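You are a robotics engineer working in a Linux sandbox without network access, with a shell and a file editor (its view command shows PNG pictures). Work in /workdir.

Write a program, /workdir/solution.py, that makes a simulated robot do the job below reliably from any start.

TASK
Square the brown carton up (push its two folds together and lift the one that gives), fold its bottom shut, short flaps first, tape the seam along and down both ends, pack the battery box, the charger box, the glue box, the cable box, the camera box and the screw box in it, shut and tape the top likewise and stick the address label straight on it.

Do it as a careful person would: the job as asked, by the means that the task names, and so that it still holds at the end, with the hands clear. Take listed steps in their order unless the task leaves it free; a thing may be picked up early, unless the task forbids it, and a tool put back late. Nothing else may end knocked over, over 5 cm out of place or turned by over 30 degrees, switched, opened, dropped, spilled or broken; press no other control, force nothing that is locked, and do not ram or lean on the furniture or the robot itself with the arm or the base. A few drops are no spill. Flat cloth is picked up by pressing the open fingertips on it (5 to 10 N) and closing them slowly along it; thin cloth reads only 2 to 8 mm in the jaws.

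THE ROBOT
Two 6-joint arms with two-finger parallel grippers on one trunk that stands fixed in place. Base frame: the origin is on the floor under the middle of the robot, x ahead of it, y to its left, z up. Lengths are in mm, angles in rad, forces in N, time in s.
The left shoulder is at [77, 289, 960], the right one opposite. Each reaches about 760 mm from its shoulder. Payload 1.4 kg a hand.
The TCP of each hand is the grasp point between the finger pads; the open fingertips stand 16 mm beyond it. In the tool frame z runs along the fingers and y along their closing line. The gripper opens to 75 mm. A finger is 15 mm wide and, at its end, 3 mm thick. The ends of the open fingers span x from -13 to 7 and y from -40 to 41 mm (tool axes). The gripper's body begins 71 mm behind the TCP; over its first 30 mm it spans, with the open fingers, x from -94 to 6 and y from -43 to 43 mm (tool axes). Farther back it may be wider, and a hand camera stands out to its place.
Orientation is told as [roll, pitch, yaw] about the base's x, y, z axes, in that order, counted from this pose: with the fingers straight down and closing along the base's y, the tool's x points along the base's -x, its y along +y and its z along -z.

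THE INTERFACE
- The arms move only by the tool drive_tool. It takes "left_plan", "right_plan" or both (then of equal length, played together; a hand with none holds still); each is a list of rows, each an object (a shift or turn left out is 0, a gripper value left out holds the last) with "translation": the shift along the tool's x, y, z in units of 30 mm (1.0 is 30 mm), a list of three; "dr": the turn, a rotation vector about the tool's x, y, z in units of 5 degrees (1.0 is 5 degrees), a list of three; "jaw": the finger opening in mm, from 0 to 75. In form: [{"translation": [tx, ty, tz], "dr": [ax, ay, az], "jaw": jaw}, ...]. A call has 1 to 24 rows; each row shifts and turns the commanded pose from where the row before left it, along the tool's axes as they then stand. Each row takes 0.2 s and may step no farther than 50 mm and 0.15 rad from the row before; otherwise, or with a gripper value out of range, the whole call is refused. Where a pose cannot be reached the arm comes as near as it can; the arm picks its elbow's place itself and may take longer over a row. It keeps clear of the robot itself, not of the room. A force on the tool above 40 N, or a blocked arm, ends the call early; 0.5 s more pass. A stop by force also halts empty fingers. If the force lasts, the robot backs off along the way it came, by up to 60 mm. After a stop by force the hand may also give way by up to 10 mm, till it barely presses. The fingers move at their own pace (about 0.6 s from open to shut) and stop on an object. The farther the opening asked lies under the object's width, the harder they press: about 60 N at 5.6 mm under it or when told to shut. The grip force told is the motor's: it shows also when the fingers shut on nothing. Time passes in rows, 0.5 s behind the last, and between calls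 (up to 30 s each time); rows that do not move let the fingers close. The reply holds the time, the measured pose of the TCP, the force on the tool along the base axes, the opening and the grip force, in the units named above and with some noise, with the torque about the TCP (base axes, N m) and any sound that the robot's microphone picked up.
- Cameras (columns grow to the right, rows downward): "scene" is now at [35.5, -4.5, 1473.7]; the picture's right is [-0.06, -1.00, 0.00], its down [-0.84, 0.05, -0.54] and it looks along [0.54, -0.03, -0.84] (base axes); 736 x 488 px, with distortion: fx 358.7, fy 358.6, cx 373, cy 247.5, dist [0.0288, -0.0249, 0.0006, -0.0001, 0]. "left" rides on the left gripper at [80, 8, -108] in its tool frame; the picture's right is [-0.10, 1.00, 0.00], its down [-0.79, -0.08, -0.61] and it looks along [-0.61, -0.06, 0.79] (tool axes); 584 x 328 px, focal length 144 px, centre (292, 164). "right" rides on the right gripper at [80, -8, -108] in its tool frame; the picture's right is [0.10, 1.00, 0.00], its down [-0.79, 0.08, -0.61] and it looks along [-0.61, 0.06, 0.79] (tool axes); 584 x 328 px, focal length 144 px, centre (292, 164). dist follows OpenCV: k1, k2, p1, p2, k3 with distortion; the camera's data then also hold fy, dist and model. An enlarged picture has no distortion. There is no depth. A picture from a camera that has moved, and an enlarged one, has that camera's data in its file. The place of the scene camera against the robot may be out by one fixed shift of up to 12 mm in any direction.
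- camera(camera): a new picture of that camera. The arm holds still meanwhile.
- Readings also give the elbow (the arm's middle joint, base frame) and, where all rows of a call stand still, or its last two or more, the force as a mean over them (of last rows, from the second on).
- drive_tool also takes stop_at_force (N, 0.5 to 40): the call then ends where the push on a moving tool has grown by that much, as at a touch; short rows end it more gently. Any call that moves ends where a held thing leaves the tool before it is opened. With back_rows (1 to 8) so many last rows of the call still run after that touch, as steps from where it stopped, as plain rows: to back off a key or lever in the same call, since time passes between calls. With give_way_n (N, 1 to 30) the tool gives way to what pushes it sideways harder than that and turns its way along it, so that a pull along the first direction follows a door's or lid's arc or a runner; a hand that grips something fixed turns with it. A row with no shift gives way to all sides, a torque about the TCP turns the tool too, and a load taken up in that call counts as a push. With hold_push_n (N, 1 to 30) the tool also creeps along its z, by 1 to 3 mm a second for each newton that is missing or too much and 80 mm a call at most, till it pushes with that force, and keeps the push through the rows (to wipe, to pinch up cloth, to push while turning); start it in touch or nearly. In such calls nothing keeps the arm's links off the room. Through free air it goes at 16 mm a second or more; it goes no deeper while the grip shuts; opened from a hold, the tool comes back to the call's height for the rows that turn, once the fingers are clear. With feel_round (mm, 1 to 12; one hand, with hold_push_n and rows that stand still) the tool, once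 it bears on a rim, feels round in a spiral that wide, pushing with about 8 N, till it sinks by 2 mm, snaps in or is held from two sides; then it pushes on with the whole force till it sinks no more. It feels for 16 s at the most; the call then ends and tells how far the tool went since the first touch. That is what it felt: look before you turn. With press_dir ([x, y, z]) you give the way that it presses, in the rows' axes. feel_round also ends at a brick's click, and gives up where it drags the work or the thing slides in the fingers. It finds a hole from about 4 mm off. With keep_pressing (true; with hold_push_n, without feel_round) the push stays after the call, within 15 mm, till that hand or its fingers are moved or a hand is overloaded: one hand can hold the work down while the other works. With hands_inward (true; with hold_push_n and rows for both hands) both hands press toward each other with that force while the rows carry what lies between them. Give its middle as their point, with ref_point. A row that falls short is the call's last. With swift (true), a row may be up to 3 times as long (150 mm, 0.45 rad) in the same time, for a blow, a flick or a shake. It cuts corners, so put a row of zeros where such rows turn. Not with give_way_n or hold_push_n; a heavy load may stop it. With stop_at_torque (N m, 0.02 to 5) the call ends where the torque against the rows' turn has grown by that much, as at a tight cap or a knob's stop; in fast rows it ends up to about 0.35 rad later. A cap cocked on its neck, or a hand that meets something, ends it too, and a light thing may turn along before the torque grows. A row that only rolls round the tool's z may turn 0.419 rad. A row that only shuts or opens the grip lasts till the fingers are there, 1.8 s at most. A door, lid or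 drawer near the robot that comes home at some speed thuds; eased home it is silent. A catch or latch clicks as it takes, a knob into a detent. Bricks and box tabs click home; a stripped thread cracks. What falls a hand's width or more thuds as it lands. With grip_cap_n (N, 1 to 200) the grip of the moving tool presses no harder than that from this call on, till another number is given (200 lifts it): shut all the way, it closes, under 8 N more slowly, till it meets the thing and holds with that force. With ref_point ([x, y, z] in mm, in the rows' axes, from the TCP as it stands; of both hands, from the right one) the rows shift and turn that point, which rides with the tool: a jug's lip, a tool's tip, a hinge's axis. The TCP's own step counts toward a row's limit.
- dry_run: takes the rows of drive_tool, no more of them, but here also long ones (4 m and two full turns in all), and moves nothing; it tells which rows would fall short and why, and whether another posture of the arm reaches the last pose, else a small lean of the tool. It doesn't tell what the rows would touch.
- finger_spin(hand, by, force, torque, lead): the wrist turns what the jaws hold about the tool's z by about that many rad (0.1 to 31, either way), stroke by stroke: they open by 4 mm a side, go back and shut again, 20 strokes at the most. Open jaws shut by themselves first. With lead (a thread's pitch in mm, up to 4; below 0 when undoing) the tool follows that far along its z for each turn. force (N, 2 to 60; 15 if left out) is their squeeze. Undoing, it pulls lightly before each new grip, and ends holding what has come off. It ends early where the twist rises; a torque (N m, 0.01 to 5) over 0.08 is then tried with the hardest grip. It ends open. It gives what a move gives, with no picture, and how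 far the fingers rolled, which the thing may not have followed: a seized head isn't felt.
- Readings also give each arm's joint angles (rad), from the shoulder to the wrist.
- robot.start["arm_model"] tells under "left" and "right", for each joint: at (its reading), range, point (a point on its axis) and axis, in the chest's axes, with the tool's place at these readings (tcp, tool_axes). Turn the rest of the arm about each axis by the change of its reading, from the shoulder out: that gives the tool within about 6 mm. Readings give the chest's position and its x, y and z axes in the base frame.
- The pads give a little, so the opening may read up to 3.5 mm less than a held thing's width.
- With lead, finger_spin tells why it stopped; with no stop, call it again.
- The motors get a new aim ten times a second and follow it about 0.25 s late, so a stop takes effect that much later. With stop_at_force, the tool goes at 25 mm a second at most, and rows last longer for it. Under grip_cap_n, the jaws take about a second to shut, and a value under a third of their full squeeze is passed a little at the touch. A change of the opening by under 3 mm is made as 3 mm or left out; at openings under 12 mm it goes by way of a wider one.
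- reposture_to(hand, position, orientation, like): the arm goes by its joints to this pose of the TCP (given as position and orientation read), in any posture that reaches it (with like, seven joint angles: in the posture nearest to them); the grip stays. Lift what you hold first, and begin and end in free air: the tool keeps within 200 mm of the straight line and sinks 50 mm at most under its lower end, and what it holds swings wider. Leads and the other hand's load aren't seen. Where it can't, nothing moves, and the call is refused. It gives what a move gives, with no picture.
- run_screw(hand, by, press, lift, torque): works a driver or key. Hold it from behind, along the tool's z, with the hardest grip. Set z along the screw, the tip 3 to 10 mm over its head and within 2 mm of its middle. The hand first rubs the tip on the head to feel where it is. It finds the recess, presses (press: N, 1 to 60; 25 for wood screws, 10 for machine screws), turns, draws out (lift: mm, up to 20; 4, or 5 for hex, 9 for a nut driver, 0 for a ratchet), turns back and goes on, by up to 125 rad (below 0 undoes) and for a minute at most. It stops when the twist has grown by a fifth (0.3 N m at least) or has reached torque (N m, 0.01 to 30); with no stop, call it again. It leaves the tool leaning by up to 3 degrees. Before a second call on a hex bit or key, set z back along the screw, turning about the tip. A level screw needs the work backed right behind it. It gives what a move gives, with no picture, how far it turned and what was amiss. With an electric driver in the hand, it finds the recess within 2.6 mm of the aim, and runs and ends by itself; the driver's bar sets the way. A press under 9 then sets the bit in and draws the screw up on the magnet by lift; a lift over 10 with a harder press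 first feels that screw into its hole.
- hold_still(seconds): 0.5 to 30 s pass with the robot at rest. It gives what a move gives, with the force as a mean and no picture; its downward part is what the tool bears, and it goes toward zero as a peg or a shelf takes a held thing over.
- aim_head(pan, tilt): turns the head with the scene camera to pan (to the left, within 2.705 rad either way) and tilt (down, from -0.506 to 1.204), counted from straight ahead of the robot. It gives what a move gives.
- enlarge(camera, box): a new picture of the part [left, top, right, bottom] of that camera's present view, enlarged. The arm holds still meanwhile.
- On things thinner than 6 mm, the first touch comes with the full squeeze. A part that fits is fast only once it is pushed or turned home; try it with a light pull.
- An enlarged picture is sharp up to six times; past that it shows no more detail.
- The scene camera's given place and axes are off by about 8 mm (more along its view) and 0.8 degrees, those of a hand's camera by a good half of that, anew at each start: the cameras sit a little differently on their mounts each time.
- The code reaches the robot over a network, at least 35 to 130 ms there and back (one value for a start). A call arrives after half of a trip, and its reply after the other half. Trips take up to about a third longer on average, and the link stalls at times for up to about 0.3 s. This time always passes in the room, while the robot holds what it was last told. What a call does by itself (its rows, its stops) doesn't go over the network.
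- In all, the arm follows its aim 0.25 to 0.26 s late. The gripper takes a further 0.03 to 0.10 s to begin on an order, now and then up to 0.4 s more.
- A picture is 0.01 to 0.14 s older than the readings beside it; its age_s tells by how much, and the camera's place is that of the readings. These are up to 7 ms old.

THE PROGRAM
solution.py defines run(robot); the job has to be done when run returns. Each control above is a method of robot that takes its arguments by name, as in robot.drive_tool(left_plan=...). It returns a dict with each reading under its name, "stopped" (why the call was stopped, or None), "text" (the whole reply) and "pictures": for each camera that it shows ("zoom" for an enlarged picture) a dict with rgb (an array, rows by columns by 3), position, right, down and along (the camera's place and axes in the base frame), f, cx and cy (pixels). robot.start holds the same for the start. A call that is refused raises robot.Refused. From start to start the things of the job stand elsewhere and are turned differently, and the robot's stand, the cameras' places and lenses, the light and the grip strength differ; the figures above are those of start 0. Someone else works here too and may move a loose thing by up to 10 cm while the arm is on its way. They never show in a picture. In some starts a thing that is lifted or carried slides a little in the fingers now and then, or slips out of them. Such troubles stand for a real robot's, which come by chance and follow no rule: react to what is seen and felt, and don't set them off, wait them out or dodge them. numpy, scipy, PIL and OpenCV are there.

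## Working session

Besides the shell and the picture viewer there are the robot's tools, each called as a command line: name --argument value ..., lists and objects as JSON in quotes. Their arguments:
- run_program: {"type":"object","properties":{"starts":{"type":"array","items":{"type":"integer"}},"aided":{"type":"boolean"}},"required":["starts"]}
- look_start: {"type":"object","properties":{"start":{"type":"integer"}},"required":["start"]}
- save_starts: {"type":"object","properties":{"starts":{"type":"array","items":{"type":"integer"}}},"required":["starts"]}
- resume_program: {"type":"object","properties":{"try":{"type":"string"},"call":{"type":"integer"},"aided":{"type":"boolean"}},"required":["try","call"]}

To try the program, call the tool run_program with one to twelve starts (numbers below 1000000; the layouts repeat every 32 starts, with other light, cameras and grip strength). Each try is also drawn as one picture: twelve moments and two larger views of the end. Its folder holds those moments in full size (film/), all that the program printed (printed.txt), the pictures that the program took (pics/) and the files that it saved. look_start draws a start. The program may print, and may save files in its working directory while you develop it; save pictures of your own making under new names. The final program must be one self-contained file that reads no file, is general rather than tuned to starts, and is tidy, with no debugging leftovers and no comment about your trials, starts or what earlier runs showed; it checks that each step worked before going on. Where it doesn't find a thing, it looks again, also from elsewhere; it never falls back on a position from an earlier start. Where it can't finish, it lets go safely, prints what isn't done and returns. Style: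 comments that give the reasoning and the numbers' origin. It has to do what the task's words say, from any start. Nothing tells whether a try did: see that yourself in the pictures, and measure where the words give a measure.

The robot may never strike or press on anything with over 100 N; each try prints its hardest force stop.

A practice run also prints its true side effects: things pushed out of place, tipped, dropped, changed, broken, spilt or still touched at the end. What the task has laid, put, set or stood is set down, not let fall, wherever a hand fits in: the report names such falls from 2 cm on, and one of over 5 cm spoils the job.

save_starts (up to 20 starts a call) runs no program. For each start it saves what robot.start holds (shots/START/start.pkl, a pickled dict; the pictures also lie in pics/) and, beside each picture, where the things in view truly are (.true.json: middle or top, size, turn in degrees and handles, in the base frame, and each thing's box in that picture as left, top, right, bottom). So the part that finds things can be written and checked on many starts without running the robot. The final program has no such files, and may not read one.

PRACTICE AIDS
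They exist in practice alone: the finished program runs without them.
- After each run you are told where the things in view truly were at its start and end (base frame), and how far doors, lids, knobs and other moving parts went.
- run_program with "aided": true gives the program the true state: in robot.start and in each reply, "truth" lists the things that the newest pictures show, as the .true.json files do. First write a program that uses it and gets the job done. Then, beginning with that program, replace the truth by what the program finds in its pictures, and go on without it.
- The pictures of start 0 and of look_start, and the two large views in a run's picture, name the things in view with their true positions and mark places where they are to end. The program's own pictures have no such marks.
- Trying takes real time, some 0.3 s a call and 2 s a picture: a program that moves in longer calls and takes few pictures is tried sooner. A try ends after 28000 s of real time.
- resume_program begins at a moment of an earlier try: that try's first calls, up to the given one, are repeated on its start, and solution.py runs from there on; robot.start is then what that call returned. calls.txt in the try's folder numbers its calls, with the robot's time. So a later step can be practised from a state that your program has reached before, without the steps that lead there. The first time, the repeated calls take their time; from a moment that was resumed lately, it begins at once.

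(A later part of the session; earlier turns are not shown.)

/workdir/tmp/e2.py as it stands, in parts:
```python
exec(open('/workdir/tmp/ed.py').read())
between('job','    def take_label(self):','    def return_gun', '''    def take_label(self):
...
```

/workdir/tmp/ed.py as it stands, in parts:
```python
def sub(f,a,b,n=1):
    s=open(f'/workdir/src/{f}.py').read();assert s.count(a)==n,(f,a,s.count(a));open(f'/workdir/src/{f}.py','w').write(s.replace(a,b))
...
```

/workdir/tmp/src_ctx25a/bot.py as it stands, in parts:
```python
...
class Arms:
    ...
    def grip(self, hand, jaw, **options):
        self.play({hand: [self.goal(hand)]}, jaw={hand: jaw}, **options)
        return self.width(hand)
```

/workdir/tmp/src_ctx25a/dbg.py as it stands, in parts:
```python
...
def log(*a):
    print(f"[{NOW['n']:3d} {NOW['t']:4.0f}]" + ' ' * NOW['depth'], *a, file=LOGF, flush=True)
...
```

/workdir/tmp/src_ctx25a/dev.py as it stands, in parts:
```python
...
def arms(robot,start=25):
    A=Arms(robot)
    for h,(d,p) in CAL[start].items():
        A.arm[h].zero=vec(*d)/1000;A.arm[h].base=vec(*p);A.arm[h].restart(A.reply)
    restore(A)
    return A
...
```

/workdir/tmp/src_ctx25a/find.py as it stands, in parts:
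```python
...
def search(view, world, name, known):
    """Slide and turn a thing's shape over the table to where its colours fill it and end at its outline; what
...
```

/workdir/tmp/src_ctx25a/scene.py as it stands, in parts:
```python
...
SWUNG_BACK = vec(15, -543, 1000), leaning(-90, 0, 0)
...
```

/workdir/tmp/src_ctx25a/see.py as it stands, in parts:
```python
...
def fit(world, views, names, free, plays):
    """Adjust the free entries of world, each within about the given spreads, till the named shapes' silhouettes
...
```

View /workdir/tmp/t.png

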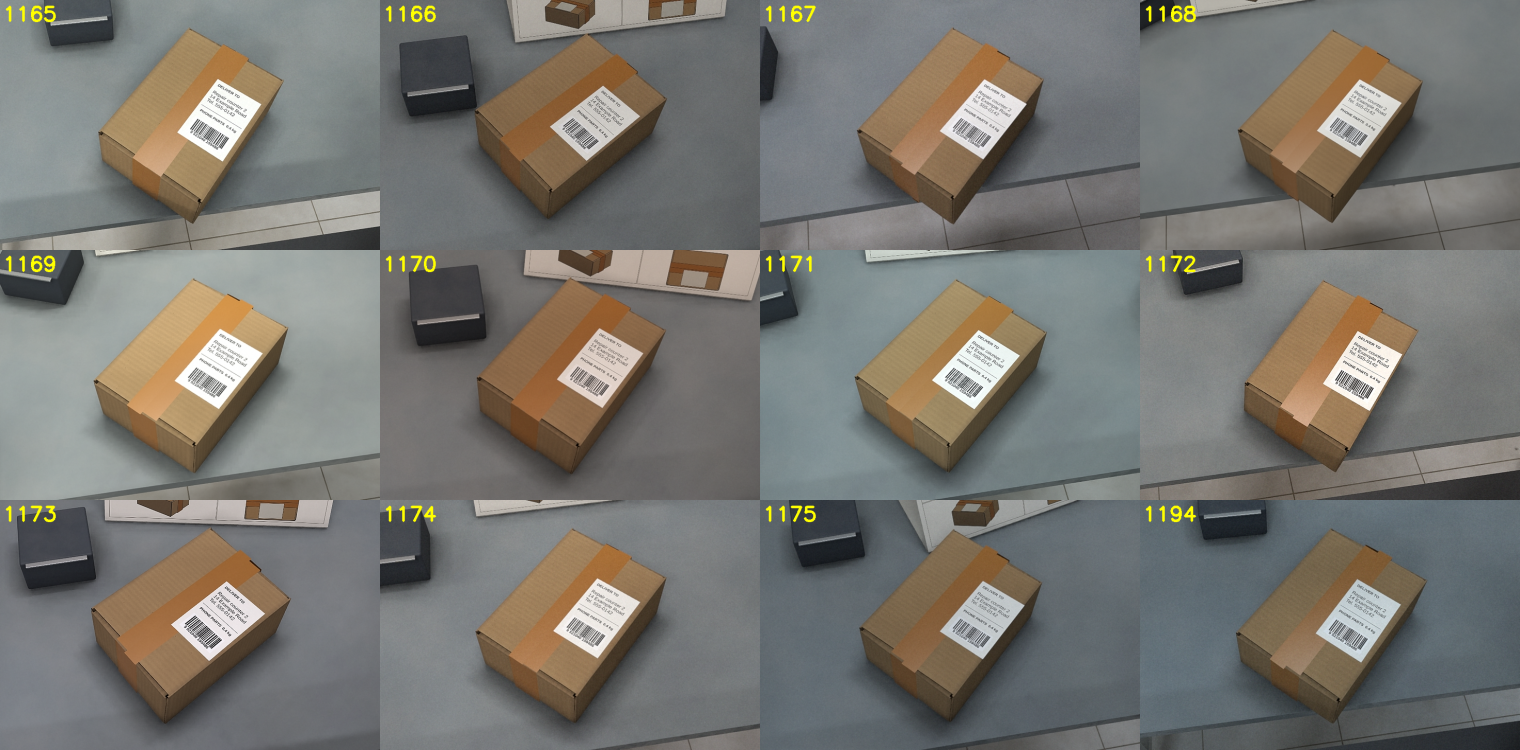

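```bash
cd /workdir && sed -n 1,80p src/poses.py; grep -n "TAPE_GRIP\|GUN_HEIGHT\|^TABLE\|^TIP" src/things.py src/core.py | head; grep -n -A14 '> take gun' runs/143_start1170/log.txt | cut -c1-130 | grep -v FIT | head -60
```

```text
# ---------------------------------------------------------------- the hands' poses at the carton

def ledge_pose(place, ahead, height):
    """The left fingertip's corner at the near edge of the flat carton, leant so far that the rising flap misses
    it; leant more to the right where the carton is hard to reach, but not so far that the camera meets the flap."""
    return tip_at(local(place, ahead, -16, height), leaning(place[2], 34, -np.clip(25 - (place[1] + 150) / 4, 25, 35), 90), TIP_CORNER)


def lifting_pose(place, angle, table=TABLE + 2.5):
    """The right fingers as a wedge under the right fold; as that rises they move to the face of its wall. Far to
    the right, the hand begins turned more toward the robot, so that the arm need not stretch."""
    R = leaning(place[2] - 12 - np.clip(-(place[1] + 240) / 4, 0, 10) * max(1 - angle / 90, 0), 10, 40)
    at_fold = local(place, -35, -HALF_LONG - 172 * cos(angle), table + 2 + 172 * sin(angle)) + R[:, 2] * min(4 + angle, 25)
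    on_wall = local(place, -20, -HALF_LONG - 150 * cos(angle) - 8 * sin(angle), table + 2 + 150 * sin(angle) - 8 * cos(angle))
    return tip_at(at_fold + (on_wall - at_fold) * np.clip((angle - 60) / 30, 0, 1), R)


def poke_pose(hand, stop, lean, off=0.0):
    """A shut fingertip on an end wall. A stop is the point between the fingertips, the carton's yaw and how far it
    has been tipped; the lean is forward and inward."""
    (point, yaw, tipped), side = stop, SIDE[hand]
    return tip_at(point + turn(Z, yaw) @ Y * side * (HALF_LONG + 3 + off), leaning(yaw, lean[0] - tipped, -lean[1] * side))


def short_flap_pose(hand, place, top, angle, off=3.0):
    """A fingertip outside a short flap. Past 100 degrees it moves toward the crease and stands more upright,
    to stay clear of the end wall."""
    side, past = SIDE[hand], max(angle - 100, 0)
    arm = 68 - 0.3 * past
    point = local(place, 0, side * (HALF_LONG + 1 - arm * sin(angle) + off * cos(angle)), top - 4 + arm * cos(angle) + off * sin(angle))
    return tip_at(point, leaning(place[2], 5, -side * (28 - 0.3 * past), 90 * side))


def long_flap_pose(hand, place, top, angle, off=3.0):
    """The left fingertip outside the near long flap, the right one outside the far flap, leant as its reach needs."""
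    side, arm = SIDE[hand], 67 - 0.12 * max(angle - 50, 0)
    point = local(place, -side * (HALF_WIDE + 2 - arm * sin(angle) + off * cos(angle)), 8 * side - 5, top - 1 + arm * cos(angle) + off * sin(angle))
    forward = 10 if hand == "left" else np.clip(6 + (math.hypot(place[0] + 25, place[1] + 280) - 450) / 2.5, 6, 24)
    return tip_at(point, leaning(place[2], forward, -48 * side, 90 * side))


def straddle_pose(place, top, above):
    """The open left fingers astride the seam, one on each long flap. They stand as upright as the arm's reach
    allows: so they can press hardest."""
    lean = max(25 + (math.hypot(place[0] - 60, place[1] - 300) - 550) / 5, 21) + above / 6
    return tip_at(local(place, 0, 45, top + 1 + above), leaning(place[2], 0, -lean, 90), TIP_CORNER)


def pin_pose(place, top, along, above):
    """The left fingertip on the far flap, beside the roller's track."""
    return tip_at(local(place, 66, along, top + above), leaning(place[2] - 142, 52, 0, -90))


def peering_pose(place, top):
    """The right hand beside the far right end wall, which the scene camera cannot see."""
    return tip_at(local(place, 30, -210, top), leaning(place[2], 60, 0))


def taping_pose(place, held, along, height, pitch, aside=0.0):
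    """The right hand level, across the seam, with the gun's head down and pitched toward the way it goes. The
    place given is the roller's; held is the gun's pose in the tool frame."""
    gun = tip_at(local(place, aside, along, height), leaning(place[2], 90, 0, pitch) @ TAPE_GRIP[1].T, ROLLER)
    return compose(gun, inverse(held))


def balls_of(name, pose):
    """Balls that cover a box or the gun at this pose."""
    if name == "gun":
        balls = np.array([(*ROLL, 56), (*ROLLER, 14), (*(ROLL + ROLLER) / 2, 30), (-110, HANDLE_Y, 0, 17), (-142, HANDLE_Y, 0, 17)])
    else:
        length, width, height = BOXES[name]
        balls = np.array([(x * (length - height), y * (width - height), height, height) for x in (-1, 0, 1) for y in (-1, 1)]) / 2
    return carried_along(balls, pose)


def hand_for(name):
    return "right" if name == "gun" else "left"

src/things.py:25:GUN_HEIGHT, GUN_WEIGHT, GUN_BALANCE = TABLE + 29, 4.4, vec(20, 0, 0)
src/things.py:28:TAPE_GRIP = vec(-55, HANDLE_Y, 0), leaning(0, 0, 0, 180)
src/things.py:109:        return gun_shape(on_table(state, GUN_HEIGHT))
src/core.py:11:TABLE = 740.0
src/core.py:78:TIP, TIP_CORNER = vec(-3, 0, 16), vec(7, 0, 16)
214:[146  246]   > take gun
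215-[147  250]    m14 r:[ 374 -682  809] lag[ 2 -3  1] P[0 0 0] w45 
218-[149  251]    m2 r:[ 379 -694  781] lag[ 0 -2  1] P[0 0 0] w45 
219-[150  252]    m1 r:[ 380 -697  782] lag[-1  2  0] P[0 0 0] w45 
220-[151  253]    m1 r:[ 377 -691  779] lag[ 2 -4  3] P[0 0 0] w45 
221-[152  254]    m1 r:[ 376 -694  779] lag[ 3 -2  3] P[0 0 0] w45 
222-[153  255]    m4 r:[ 379 -699  757] lag[ 0  3 -3] P[0 0 0] w45 
223-[154  256]    m1 r:[ 378 -695  752] lag[1 0 2] P[0 0 0] w45 
224-[155  257]    m1 r:[ 378 -695  751] lag[ 1 -1  3] P[0 0 0] w22 
225-[156  258]    m1 r:[ 378 -695  751] lag[ 1 -1  3] P[0 0 0] w22 
226-[157  260]    m6 r:[ 378 -696  807] lag[1 0 2] P[0 0 0] w22 
227-[157  260]   > refind gun
228-[157  260]   > put right [ 255. -760.  -10.]
--
518:[359  682]  > take gun
519-[360  688]   m19 r:[ 196 -770  808] lag[1 1 0] P[0 0 0] w46 
521-[362  689]   m2 r:[ 194 -767  779] lag[ 2 -2  2] P[0 0 0] w46 
522-[363  690]   m1 r:[ 195 -767  778] lag[ 1 -1  3] P[0 0 0] w46 
523-[364  690]   m1 r:[ 196 -769  780] lag[0 0 1] P[0 0 0] w46 
524-[365  692]   m4 r:[ 196 -770  754] lag[-1  1 -1] P[0 0 0] w46 
525-[366  693]   m1 r:[ 196 -769  752] lag[-1  0  1] P[0 0 0] w22 
526-[367  694]   m1 r:[ 196 -769  752] lag[-1  0  1] P[0 0 0] w22 
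527-[368  696]   m6 r:[ 196 -768  806] lag[-1  0  2] P[0 0 0] w22 
528-[368  696]  > refind gun
--
963:[700 1306]  > take gun
964-[701 1311]   m19 r:[ 193 -769  808] lag[2 0 0] P[0 0 0] w45 
966-[703 1312]   m2 r:[ 198 -774  781] lag[ 3 -1  0] P[0 0 0] w45 
967-[704 1313]   m1 r:[ 203 -778  782] lag[-1  2 -1] P[0 0 0] w45 
968-[705 1314]   m1 r:[ 200 -769  776] lag[ 1 -7  5] P[0 0 0] w45 
969-[706 1315]   m1 r:[ 200 -778  785] lag[ 1  2 -4] P[0 0 0] w45 
970-[707 1316]   m4 r:[ 201 -779  755] lag[ 1  3 -2] P[0 0 0] w45 
971-[708 1317]   m1 r:[ 202 -773  748] lag[ 0 -3  5] P[0 0 0] w45 
972-[709 1318]   m1 r:[ 202 -774  749] lag[-1 -2  4] P[0 0 0] w22 
973-[710 1319]   m1 r:[ 202 -774  749] lag[-1 -2  4] P[0 0 0] w22 
974-[711 1321]   m5 r:[ 204 -776  808] lag[-2  0  0] P[0 0 0] w22 
975-[711 1321]  > refind gun
--
1131:[839 1557]  > take gun
1132-[840 1560]   m9 r:[ 199 -776  811] lag[-1  1 -2] P[0 0 0] w45 
1134-[842 1561]   m2 r:[ 194 -774  780] lag[ 0 -3  2] P[0 0 0] w45 
1135-[843 1562]   m1 r:[ 194 -775  781] lag[ 0 -2  2] P[0 0 0] w45 
1136-[844 1563]   m1 r:[ 194 -777  782] lag[0 1 1] P[0 0 0] w45 
1137-[845 1564]   m4 r:[ 193 -779  757] lag[ 1  3 -3] P[0 0 0] w45 
1138-[846 1565]   m1 r:[ 194 -776  754] lag[-1 -1  0] P[0 0 0] w45 
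1139-[847 1567]   m1 r:[ 195 -776  754] lag[-1  0  0] P[0 0 0] w22 
1140-[848 1568]   m1 r:[ 195 -776  754] lag[-1  0  0] P[0 0 0] w22 
1141-[849 1569]   m5 r:[ 196 -776  810] lag[-2 -1 -1] P[0 0 0] w22 
1142-[849 1569]  > refind gun
1143-[849 1569]  > put right [ 440.  -675.6   -6.9]
1144-[850 1572]   m10 r:[ 375 -684  808] lag[ 1 -1  2] P[0 0 0] w22 
1145-[851 1573]   m4 r:[ 375 -684  770] lag[ 1 -1 -2] P[0 0 0] w22 
```

```bash
cd /workdir && cat > tmp/putstat.py <<'E'
import glob,re,numpy as np
rows=[]
for d in sorted(glob.glob('/workdir/runs/14[023]_*')+glob.glob('/workdir/runs/13[689]_*')):
    L=open(d+'/log.txt').read().split('\n')
    for i,l in enumerate(L):
        if '> put right' in l:
            seq=[]
            for m in L[i+1:i+18]:
                g=re.search(r'm(\d+) r:\[(.*?)\] lag\[(.*?)\] P.*? w(\d+)',m)
                if not g: continue
                p=np.array(g[2].split(),float);lag=np.array(g[3].split(),float);w=int(g[4])
                seq.append((p,lag,w))
                if w>30: break
            if len(seq)>3 and seq[-1][2]>30:
                stop=any('EXC put' in m and '40 N' in m for m in L[i+1:i+18])
                rows.append((d[-13:],l[1:4],seq[-2][1][2],seq[-2][0][2],seq[-1][0][2],seq[-1][0][0],seq[-1][0][1],stop,np.hypot(*(seq[-2][0]-seq[-1][0])[:2])>100))
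A=np.array([r[2:] for r in rows],float); print(len(A))
for roller in (0,1):
    B=A[A[:,-1]==roller]; print('roller',roller,len(B),'lag',np.percentile(B[:,0],[0,5,25,50,75,95,100]),'tip',np.percentile(B[:,2],[0,5,25,50,75,95,100]))
for r in sorted(rows,key=lambda r:r[4])[:22]: print(r[0],r[1],[float(x) for x in r[2:]])
E
python3 tmp/putstat.py
```

```text
296
roller 0 152 lag [-13.  -6.  -4.  -3.  -2.   0.   1.] tip [742. 747. 749. 752. 754. 757. 760.]
roller 1 144 lag [-22.   -15.85  -9.    -6.    -4.    -2.     1.  ] tip [733. 739. 743. 746. 749. 752. 811.]
142_start1157 743 [-11.0, 778.0, 733.0, 216.0, -778.0, 0.0, 1.0]
139_start1130 683 [-9.0, 776.0, 737.0, 237.0, -782.0, 0.0, 1.0]
142_start1157 393 [-12.0, 779.0, 737.0, 220.0, -782.0, 0.0, 1.0]
142_start1162 351 [-16.0, 783.0, 737.0, 237.0, -779.0, 0.0, 1.0]
139_start1133 357 [-13.0, 780.0, 738.0, 220.0, -766.0, 0.0, 1.0]
142_start1154 329 [-6.0, 773.0, 738.0, 408.0, -666.0, 0.0, 1.0]
142_start1159 353 [-19.0, 786.0, 738.0, 452.0, -641.0, 0.0, 1.0]
139_start1133 698 [-12.0, 779.0, 739.0, 219.0, -768.0, 0.0, 1.0]
143_start1170 417 [-19.0, 786.0, 739.0, 195.0, -768.0, 1.0, 1.0]
138_start1121 712 [-7.0, 774.0, 741.0, 348.0, -722.0, 0.0, 1.0]
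138_start1127 325 [-7.0, 774.0, 741.0, 407.0, -640.0, 0.0, 1.0]
138_start1128 324 [-8.0, 775.0, 741.0, 359.0, -709.0, 0.0, 1.0]
139_start1131 624 [-4.0, 771.0, 741.0, 371.0, -684.0, 0.0, 1.0]
140_start1145 699 [-6.0, 773.0, 741.0, 349.0, -690.0, 0.0, 1.0]
142_start1162 700 [-13.0, 780.0, 741.0, 232.0, -783.0, 0.0, 1.0]
143_start1172 795 [-9.0, 776.0, 741.0, 235.0, -760.0, 0.0, 1.0]
136_start1106 816 [-4.0, 771.0, 742.0, 194.0, -793.0, 0.0, 1.0]
136_start1107 283 [-7.0, 774.0, 742.0, 436.0, -606.0, 0.0, 1.0]
136_start1115 733 [0.0, 749.0, 742.0, 362.0, -621.0, 0.0, 0.0]
138_start1124 386 [-12.0, 779.0, 742.0, 298.0, -756.0, 0.0, 1.0]
138_start1124 721 [-9.0, 776.0, 742.0, 295.0, -755.0, 0.0, 1.0]
138_start1125 738 [-10.0, 777.0, 742.0, 239.0, -780.0, 0.0, 1.0]
```

```bash
cd /workdir
cat build.sh; cat src/core.py src/things.py; sed -n 80,235p src/poses.py
```

```text
#!/bin/bash
cd /workdir; cat "$@" > solution.py; python3 -c "import ast;ast.parse(open('solution.py').read())"
import contextlib
import functools
import itertools
import math

import cv2
import numpy as np
from scipy.linalg import block_diag
from scipy.spatial.transform import Rotation

TABLE = 740.0
X, Y, Z = np.eye(3)
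DOWN = np.diag([-1.0, 1.0, -1.0])
LEVEL = np.column_stack([-Z, Y, X])
HANDS = ("left", "right")
SIDE = {"left": 1.0, "right": -1.0}


def vec(*a):
    return np.array(a, float)


def both(of_hand):
    return {hand: of_hand(hand) for hand in HANDS}


def unit(v):
    return np.asarray(v, float) / np.linalg.norm(v)


def sin(degrees):
    return math.sin(math.radians(degrees))


def cos(degrees):
    return math.cos(math.radians(degrees))


def heading(v):
    return math.degrees(math.atan2(v[1], v[0]))


def turn(axis, degrees):
    return from_rotvec(axis * math.radians(degrees))


def rotvec(R):
    return Rotation.from_matrix(R).as_rotvec()


def from_rotvec(v):
    return cv2.Rodrigues(np.asarray(v, float))[0]


def leaning(yaw, forward, leftward, roll=0.0):
    """Fingers down, then leant forward and to the left of the heading yaw, then rolled about themselves."""
    return turn(Z, yaw) @ turn(Y, -forward) @ turn(X, leftward) @ DOWN @ turn(Z, roll)


def compose(pose, inner):
    """A pose given in the frame of another."""
    return pose[0] + pose[1] @ inner[0], pose[1] @ inner[1]


def inverse(pose):
    return -pose[1].T @ pose[0], pose[1].T


def shifted(pose, by):
    return pose[0] + by, pose[1]


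def wrap(degrees, period=360.0):
    return (degrees + period / 2) % period - period / 2


# The middle of the fingertips' ends, and their corner on the camera's side, in the tool frame.
TIP, TIP_CORNER = vec(-3, 0, 16), vec(7, 0, 16)
# Link lengths and joint ranges as robot.start["arm_model"] gives them.
SHOULDER = both(lambda hand: vec(60, 300 * SIDE[hand], 960))
UPPER, FORE, FORE_BEND = 264.0, math.hypot(245, 60), math.atan2(60, 245)
WRIST_LINK, TCP_FROM_WRIST = 74.0, vec(44.0, 0.0, 166.3)
LOW = np.array([-2.583, -1.536, 0.035, -1.536, 0.035, -2.059])
HIGH = np.array([3.019, 2.059, 3.054, 1.536, 3.107, 2.059])


def joints_for(hand, p, R):
    """The six joint angles that put the TCP at this pose, elbow up; None beyond the arm's length."""
    s = -SIDE[hand]
    w = p - R @ TCP_FROM_WRIST - SHOULDER[hand]
    yaw = math.atan2(w[1], w[0])
    M = from_rotvec(-yaw * Z) @ R
    z = M[:, 2]
    swing = math.asin(np.clip(z[1], -1, 1))
    best = None
    for flip in (0, 1):
        pitch = math.atan2(-z[2], z[0]) + flip * math.pi
        sw = swing if not flip else wrap(math.pi - swing, 2 * math.pi)
        rest = (from_rotvec(pitch * Y) @ from_rotvec(sw * Z)).T @ M
        roll = math.atan2(rest[2, 1], rest[1, 1])
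        r = math.hypot(w[0], w[1]) - 20 - WRIST_LINK * math.cos(pitch)
        h = w[2] + WRIST_LINK * math.sin(pitch)
        d = math.hypot(r, h)
        c = (d * d - UPPER ** 2 - FORE ** 2) / (2 * UPPER * FORE)
        if abs(c) > 1:
            continue
        bend = math.acos(c)
        shoulder = math.atan2(r, h) - math.atan2(FORE * math.sin(bend), UPPER + FORE * math.cos(bend))
        elbow = bend + FORE_BEND
        wrist = wrap(pitch - shoulder - elbow + math.pi / 2, 2 * math.pi)
        q = np.array([s * yaw, shoulder, elbow, wrist, math.pi / 2 - s * sw, s * roll])
        if best is None or slack(q) > slack(best):
            best = q
    return best


def slack(q):
    """Distance (rad) of the tightest joint from its end. An elbow 0.4 rad from straight counts as at its end, as
    beyond that the readings tell less well where the hand is; of the reach that it has left, 10 mm count as 0.1 rad."""
    if q is None:
        return -1.0
    stretch = (UPPER + FORE) * (math.cos(0.2) - math.cos((q[2] - FORE_BEND) / 2))
    return float(min((q - LOW).min(), (HIGH - q).min(), stretch / 100))


def pose_for(hand, q):
    s = -SIDE[hand]
    A = from_rotvec(s * q[0] * Z)
    pitch = q[1] + q[2] - math.pi / 2 + q[3]
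    fore = q[1] + q[2] - FORE_BEND
    w = vec(20 + UPPER * math.sin(q[1]) + FORE * math.sin(fore) + WRIST_LINK * math.cos(pitch), 0,
            UPPER * math.cos(q[1]) + FORE * math.cos(fore) - WRIST_LINK * math.sin(pitch))
    R = A @ from_rotvec(pitch * Y) @ from_rotvec(s * (math.pi / 2 - q[4]) * Z) @ from_rotvec(s * q[5] * X) @ LEVEL
    return SHOULDER[hand] + A @ w + R @ TCP_FROM_WRIST, R


def read_pose(reply, hand):
    return np.array(reply[hand + "_position"], float), Rotation.from_euler("xyz", reply[hand + "_orientation"]).as_matrix() @ DOWN


def read_joints(reply, hand):
    return np.delete(np.array(reply[hand + "_joint angles"], float), 2)


def jacobian(hand, q):
    """Rows: TCP shift (m) and turn (rad) per rad of each joint."""
    p, R = pose_for(hand, q)
    cols = []
    for dq in np.eye(6) * 1e-5:
        p1, R1 = pose_for(hand, q + dq)
        cols.append(np.r_[(p1 - p) / 1000, rotvec(R1 @ R.T)] / 1e-5)
    return np.array(cols).T


# ---------------------------------------------------------------- the things' shapes

CORNERS = np.array(list(itertools.product((0, 1), repeat=3)), float)
# Length, width and height as they lie, in the order of packing.
BOXES = {"battery": (88, 52, 18), "charger": (72, 46, 34), "glue": (104, 30, 26),
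         "cable": (84, 44, 24), "camera": (56, 42, 22), "screw": (58, 38, 20)}
# The carton: half its inner length and width, half a wall's height, flap length and card thickness.
HALF_LONG, HALF_WIDE, HALF_HIGH, FLAP, CARD = 120.0, 85.0, 51.0, 86.0, 3.6
# Height of the walls' middle when it rests on a long wall, the open top flaps, the other wall, the bottom.
MIDDLE = TABLE + vec(HALF_WIDE + CARD, HALF_HIGH + FLAP - 1, HALF_WIDE + CARD, HALF_HIGH + 1.5)
# Height of the shut flaps when the carton is upside down, and when it is upright.
TOP = {tipped: MIDDLE[tipped] + HALF_HIGH + 3 for tipped in (1, 3)}
# Two entries of the carton's state, and the angle of its walls as it lies flat.
WALLS, TIPPED, FLAT = 3, 12, 2
CARTON_WEIGHT, BOX_WEIGHT = 1.5, 0.8
# The instruction board's width and height, the depth of the base that it stands on, and its lean.
BOARD, BOARD_BASE, BOARD_LEAN = (420.0, 297.0), 182.0, 25.0
# The label juts 22 mm from its feeder. The fingertips aim 17 mm in and get some 10, since the soft arm stays behind
# and the hand's camera sees the label a little too near. It stays straight for 26 mm beyond them.
LABEL, LABEL_HEIGHT, LABEL_GRIP, LABEL_STIFF = (114.0, 76.0), 815.0, -40.0, 26.0
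# The tape gun, seen from above with the handle toward -x, from the middle of its bounding box.
ROLL, ROLL_RADIUS, HUB_RADIUS, ROLLER, HANDLE_Y = vec(36.5, 10, 0), 53.5, 37.0, vec(142.5, -49, 0), -17.0
GUN_HEIGHT, GUN_WEIGHT, GUN_BALANCE = TABLE + 29, 4.4, vec(20, 0, 0)
# Where the fingers hold it, in its own frame. Only with the camera toward the gun's head does the arm reach the whole seam.
CARRY_POINT = vec(-70, HANDLE_Y, 0)
TAPE_GRIP = vec(-55, HANDLE_Y, 0), leaning(0, 0, 0, 180)


def block(low, high):
    return np.asarray(low, float) + CORNERS * np.subtract(high, low)


def on_table(state, height):
    """The pose of a thing whose state begins with x, y and yaw."""
    return vec(state[0], state[1], height), turn(Z, state[2])


def placed(parts, pose):
    return [part @ pose[1].T + pose[0] for part in parts]


def material_of(box):
    return "white" if box == "charger" else box


def box_shape(name, state):
    """The state is x, y, yaw and, unless it lies on the table, the height of the underside. The white box shows
    against the table by its bright top alone, the others by their colour."""
    (length, width, height), material = BOXES[name], material_of(name)
    foot = height if material == "white" else 0
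    part = block((-length / 2, -width / 2, foot), (length / 2, width / 2, height))
    return [(material, p) for p in placed([part], on_table(state, state[3] if len(state) > 3 else TABLE))]


def label_shape(state):
    """The state is x, y, yaw and height."""
    half = vec(*LABEL, 0) / 2
    return [("white", p) for p in placed([block(-half, half)], on_table(state, state[3]))]


def board_shape(state):
    half = BOARD[0] / 2
    face, base = block((0, -half, 0), (3, half, BOARD[1])) @ turn(Y, BOARD_LEAN).T, block((0, -half, 0), (BOARD_BASE, half, 3))
    return [("white", p) for p in placed([face, base], on_table(state, TABLE))]


def gun_shape(pose):
    ring = np.array([(cos(a), sin(a), 0) for a in range(0, 360, 12)])
    roll, hub = np.vstack([ROLL + ROLL_RADIUS * ring + z * Z for z in (-24.5, 24.5)]), ROLL + HUB_RADIUS * ring + 24.5 * Z
    handle = block((-150, HANDLE_Y - 9.6, -16), (-22, HANDLE_Y + 9.6, 13.5))
    return list(zip(("tape", "red", "red"), placed([roll, hub, handle], pose)))


def finger_shape(pose):
    """The shut fingers as their own camera sees them: half widths along the tool's z, on the side toward it."""
    rungs = np.array([[(7, y, z), (7, -y, z)] for y, z in ((1.2, 10.1), (6.2, -16.5), (22.9, -56.7))])
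    return [("black", p) for p in placed([np.vstack(rungs[:2]), np.vstack(rungs[1:])], pose)]


@functools.lru_cache(64)
def carton_shape(state):
    """The state is x, y, yaw, the angle of the walls (0 flat, 90 square) and the flaps' angles (0 open,
    90 shut): left, back, right and front at the bottom, then at the top. The carton begins lying on its
    front wall, bottom toward -x; the last entry tells how often it has been tipped away from the robot."""
    tipped = round(state[TIPPED])
    lean = 2 * HALF_WIDE * vec(0, -cos(state[3]), sin(state[3]))
    hinges = [vec(0, HALF_LONG, -HALF_WIDE), vec(0, HALF_LONG, -HALF_WIDE) + lean,
              vec(0, -HALF_LONG, -HALF_WIDE) + lean, vec(0, -HALF_LONG, -HALF_WIDE)]
    parts = []
    for side in range(4):
        start, run = hinges[side], hinges[(side + 1) % 4] - hinges[side]
        along = unit(run)
        out, high = np.cross(along, X), HALF_HIGH - (4 if side % 2 == 0 else 0)
        parts.append(start - high * X + CORNERS @ [2 * high * X, run, CARD * out])
        for end, angle in ((-1, state[4 + side]), (1, state[8 + side])):
            edge, face = end * cos(angle) * X - sin(angle) * out, end * sin(angle) * X + cos(angle) * out
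            root = start + 3 * along + end * high * X + CARD / 2 * (out - face)
            parts.append(root + CORNERS @ [FLAP * edge, run - 6 * along, CARD * face])
    middle, K = on_table(state, MIDDLE[tipped])
    return [("card", p) for p in placed(parts, (middle, K @ turn(Y, 90 * tipped)))]


def shape_of(name, *state):
    if name in BOXES:
        return box_shape(name, state)
    if name == "gun":
        return gun_shape(on_table(state, GUN_HEIGHT))
    return {"carton": carton_shape, "label": label_shape, "board": board_shape}[name](state)


def frame_of(name, state):
    return on_table(state, GUN_HEIGHT if name == "gun" else TABLE)


def grasps_for(name, upright=False):
    """Tool poses in a thing's own frame, the plainest first. For packing only nearly upright ones will do; they hold
    a box 18 mm off its middle, so that the hand's bulk and its camera both fit between the carton's ends. A thing that
    lies far off and crosswise is taken askew."""
    if name == "gun":
        others = [(skew, forward, roll) for skew in (0, 25, -25)
                  for forward, roll in ((0, 0), (15, 0), (30, 0), (40, 0), (15, 180), (-15, 180), (-15, 0), (-30, 180))]
        return [TAPE_GRIP] + [(CARRY_POINT, leaning(skew, forward, 0, roll)) for skew, forward, roll in others if not upright]
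    length, _, height = BOXES[name]
    # Leant farther to the side, the higher finger would pass over the box.
    slants = itertools.product((0, 20, -20), (0, 9, -9))
    leans = [(0, 10, 0)] if upright else [(skew, f * s, side) for skew, side in slants for f in (0, 10, 20, 30, 40, 46, 53) for s in (1, -1)]
    yaws = (0, 180) if upright or length > 60 else (0, 180, 90, 270)
    return [tip_at(turn(Z, yaw) @ vec(18 * upright, 0, max(height - 15, 5 + 10 * abs(sin(forward)))), leaning(yaw + skew, forward, side))
            for skew, forward, side in leans for yaw in yaws]


def pointing_pose(hand, spot, lean):
    """A fingertip at this spot, leaning away from the shoulder."""
    return tip_at(spot, leaning(heading(spot - SHOULDER[hand]), lean, 0, 75 * SIDE[hand]))


def drawing_pose(name, place, lean, above=0.0):
    """A fingertip on the middle of a box's top, or of the gun's roll."""
    spot = local(place, *ROLL[:2], GUN_HEIGHT + 24.5) if name == "gun" else local(place, 0, 0, TABLE + BOXES[name][2])
    return pointing_pose(hand_for(name), spot + above * Z, lean)


def skew_of(grasp):
    return wrap(heading(grasp[1][:, 1]), 90)


def squared(grasp):
    """The grasp once the closing fingers have turned the thing square to them."""
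    return grasp[0], turn(Z, -skew_of(grasp)) @ grasp[1]


def width_in(name, grasp):
    """How wide the thing is between the fingers, which cover some 30 mm of its length."""
    across = 21.0 if name == "gun" else BOXES[name][1 if abs(grasp[1][1, 1]) > 0.7 else 0]
    return (across + 30 * abs(sin(skew_of(grasp)))) / cos(skew_of(grasp))


# Where each box goes: how far ahead of the carton's middle, on which other box, and how far the hand leans for it
# to get its bulk past the wall. The ends stay free for the short flaps to swing in.
LANES = {"battery": (-3, (), 0), "charger": (54, (), 22), "glue": (-61, (), -22),
         "cable": (-3, ("battery",), 0), "camera": (50, ("charger",), 18), "screw": (-3, ("battery", "cable"), 0)}


def berth(carton, name):
    """A box's state in the carton, midway between its ends even where the walls are a little out of square."""
    ahead, under, _ = LANES[name]
    middle = local(carton, ahead, -(HALF_WIDE + ahead) * cos(carton[WALLS]), 0)
    return vec(*middle[:2], carton[2] + 90, TABLE + 2 * CARD + sum(BOXES[other][2] for other in under))


def leeway(name, underside):
    """How far a box may lie off the carton's middle and still leave 5 mm to the edges of the short flaps."""
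    below_crease = TOP[3] - 4 - underside - BOXES[name][2]
    return HALF_LONG - math.sqrt(max(FLAP ** 2 - below_crease ** 2, 0)) - BOXES[name][0] / 2 - 5


def packing_pose(carton, name, grasp):
    """The left hand lengthwise in the carton, camera to the left: only so does it fit in."""
    (x, y, _, underside), lean = berth(carton, name), LANES[name][2]
    K = turn(Z, carton[2]) @ turn(Y, -lean) @ turn(Z, 90 if grasp[1][0, 0] > 0 else -90)
    return compose((vec(x, y, underside + BOXES[name][1] / 2 * abs(sin(lean))), K), grasp)


def entry_pose(place, lean):
    """A held box just over the open top flaps."""
    return tip_at(local(place, 0, -12, MIDDLE[3] + HALF_HIGH + FLAP + 42), leaning(place[2], lean * 2 / 3, -lean, 90))


def label_pose(place, along, height, roll, skew, lean=55):
    """One left finger over the label and one under it, pitched about its short side; skew brings the arm in from the left."""
    return tip_at(local(place, along, 0, height), turn(Z, place[2]) @ turn(Y, 90 - lean) @ leaning(skew, 90, 0, roll))


def label_spot(place):
    """On the near long flap, long side along the seam, as the board shows it."""
    return vec(*local(place, -42, 0, 0)[:2], place[2] - 90)


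def dab_pose(spot, along, across, above=0.0):
    """The right fingertip on the label."""
    return tip_at(local(spot, along, across, TOP[3] + above), leaning(spot[2], -25, 25))


def poke_point(place, tipped, offset):
    """The point between the fingertips: so far from the walls' middle toward the top flaps."""
    return local(place, 0, 0, MIDDLE[tipped]) + turn(Z, place[2]) @ turn(Y, 90 * tipped) @ X * offset


def moving_way(start, end, tipped):
    """Stops that take the carton elsewhere, held over its centre of mass. On its taped bottom it is slid, as it may
    be too heavy for the fingertips; else it is lifted a little, so that no open flap catches on the table."""
    a, b = (poke_point(place, tipped, (0, -10, 0, 18)[tipped]) for place in (start, end))
    way = [(a + (b - a) * t, start[2] + (end[2] - start[2]) * t, 0) for t in (0, 0.25, 0.5, 0.75, 1)]
    return way if tipped == 3 else [way[0], *((point + 7 * Z, yaw, 0) for point, yaw, _ in way), way[-1]]


def tipping_way(start, end, tipped):
    """Stops that turn the carton a quarter round its centre of mass, its lowest edge 20 mm over the table. It comes
    toward the robot before it goes aside, to pass the label feeder."""
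    offset = 13 if tipped else 0
    a, b = poke_point(start, tipped, offset), poke_point(end, tipped + 1, offset)
    way = [(a, start[2], 0)]
    for angle in range(0, 91, 15):
        point = a + (b - a) * vec(sin(angle), angle / 90, 0)
        point[2] = TABLE + 20 + (a[2] - TABLE) * cos(angle) + (b[2] - TABLE) * sin(angle)
        way.append((point, start[2] + (end[2] - start[2]) * angle / 90, angle))
    return way + [(b - Z, end[2], 90)]


def swept_by(way):
    """Balls on the open tube's faces at each of these stops."""
    grid = np.array(list(itertools.product(np.linspace(-1, 1, 7), np.linspace(-1, 1, 7), (-1, 0, 1))))
    points = np.vstack([point + grid * (HALF_HIGH + FLAP, HALF_LONG, HALF_WIDE) @ (turn(Z, yaw) @ turn(Y, angle)).T for point, yaw, angle in way])
    return np.column_stack([points, np.full(len(points), CARD)])


def squeeze_for(way):
    """Newtons on each end wall: turning the carton over in the air needs more than shifting it."""
    return 10.0 if way[-1][2] else 8.0


def flat_between(a, b, t):
    """The flat carton part of the way from one place to another, turning about its own middle."""
    start, end = local(a, 0, -HALF_WIDE, 0), local(b, 0, -HALF_WIDE, 0)
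    yaw = a[2] + wrap(b[2] - a[2]) * t
    return vec(*local((*(start + (end - start) * t)[:2], yaw), 0, HALF_WIDE, 0)[:2], yaw)


def flat_footprint(place, left=HALF_LONG):
    return footprint(place, (-HALF_HIGH - FLAP, HALF_HIGH + FLAP), (-HALF_LONG - 2 * HALF_WIDE, left))
```

```bash
cd /workdir && python3 - <<'E'
exec(open('tmp/ed.py').read())
sub('core','''import contextlib
import functools
''','''"""Squares a carton up, shuts and tapes its bottom, packs six boxes in it, shuts and tapes its top and labels it.

Things are found by fitting their outlines to the cameras' pictures; the same fit tells the errors of the cameras and
the arms. The joints are soft, so a force is made by commanding them beyond where they are to be. Every step begins
and ends with a look, and is begun again if something is amiss.

Lengths are in mm, forces in N, joint angles in rad and all other angles in degrees. A pose is a position and a
rotation matrix in the base frame; a place is x, y and yaw on the table.
"""
import contextlib
import functools
''')
E
./mk.sh src/dbg.py
```

```text
(no output)
```

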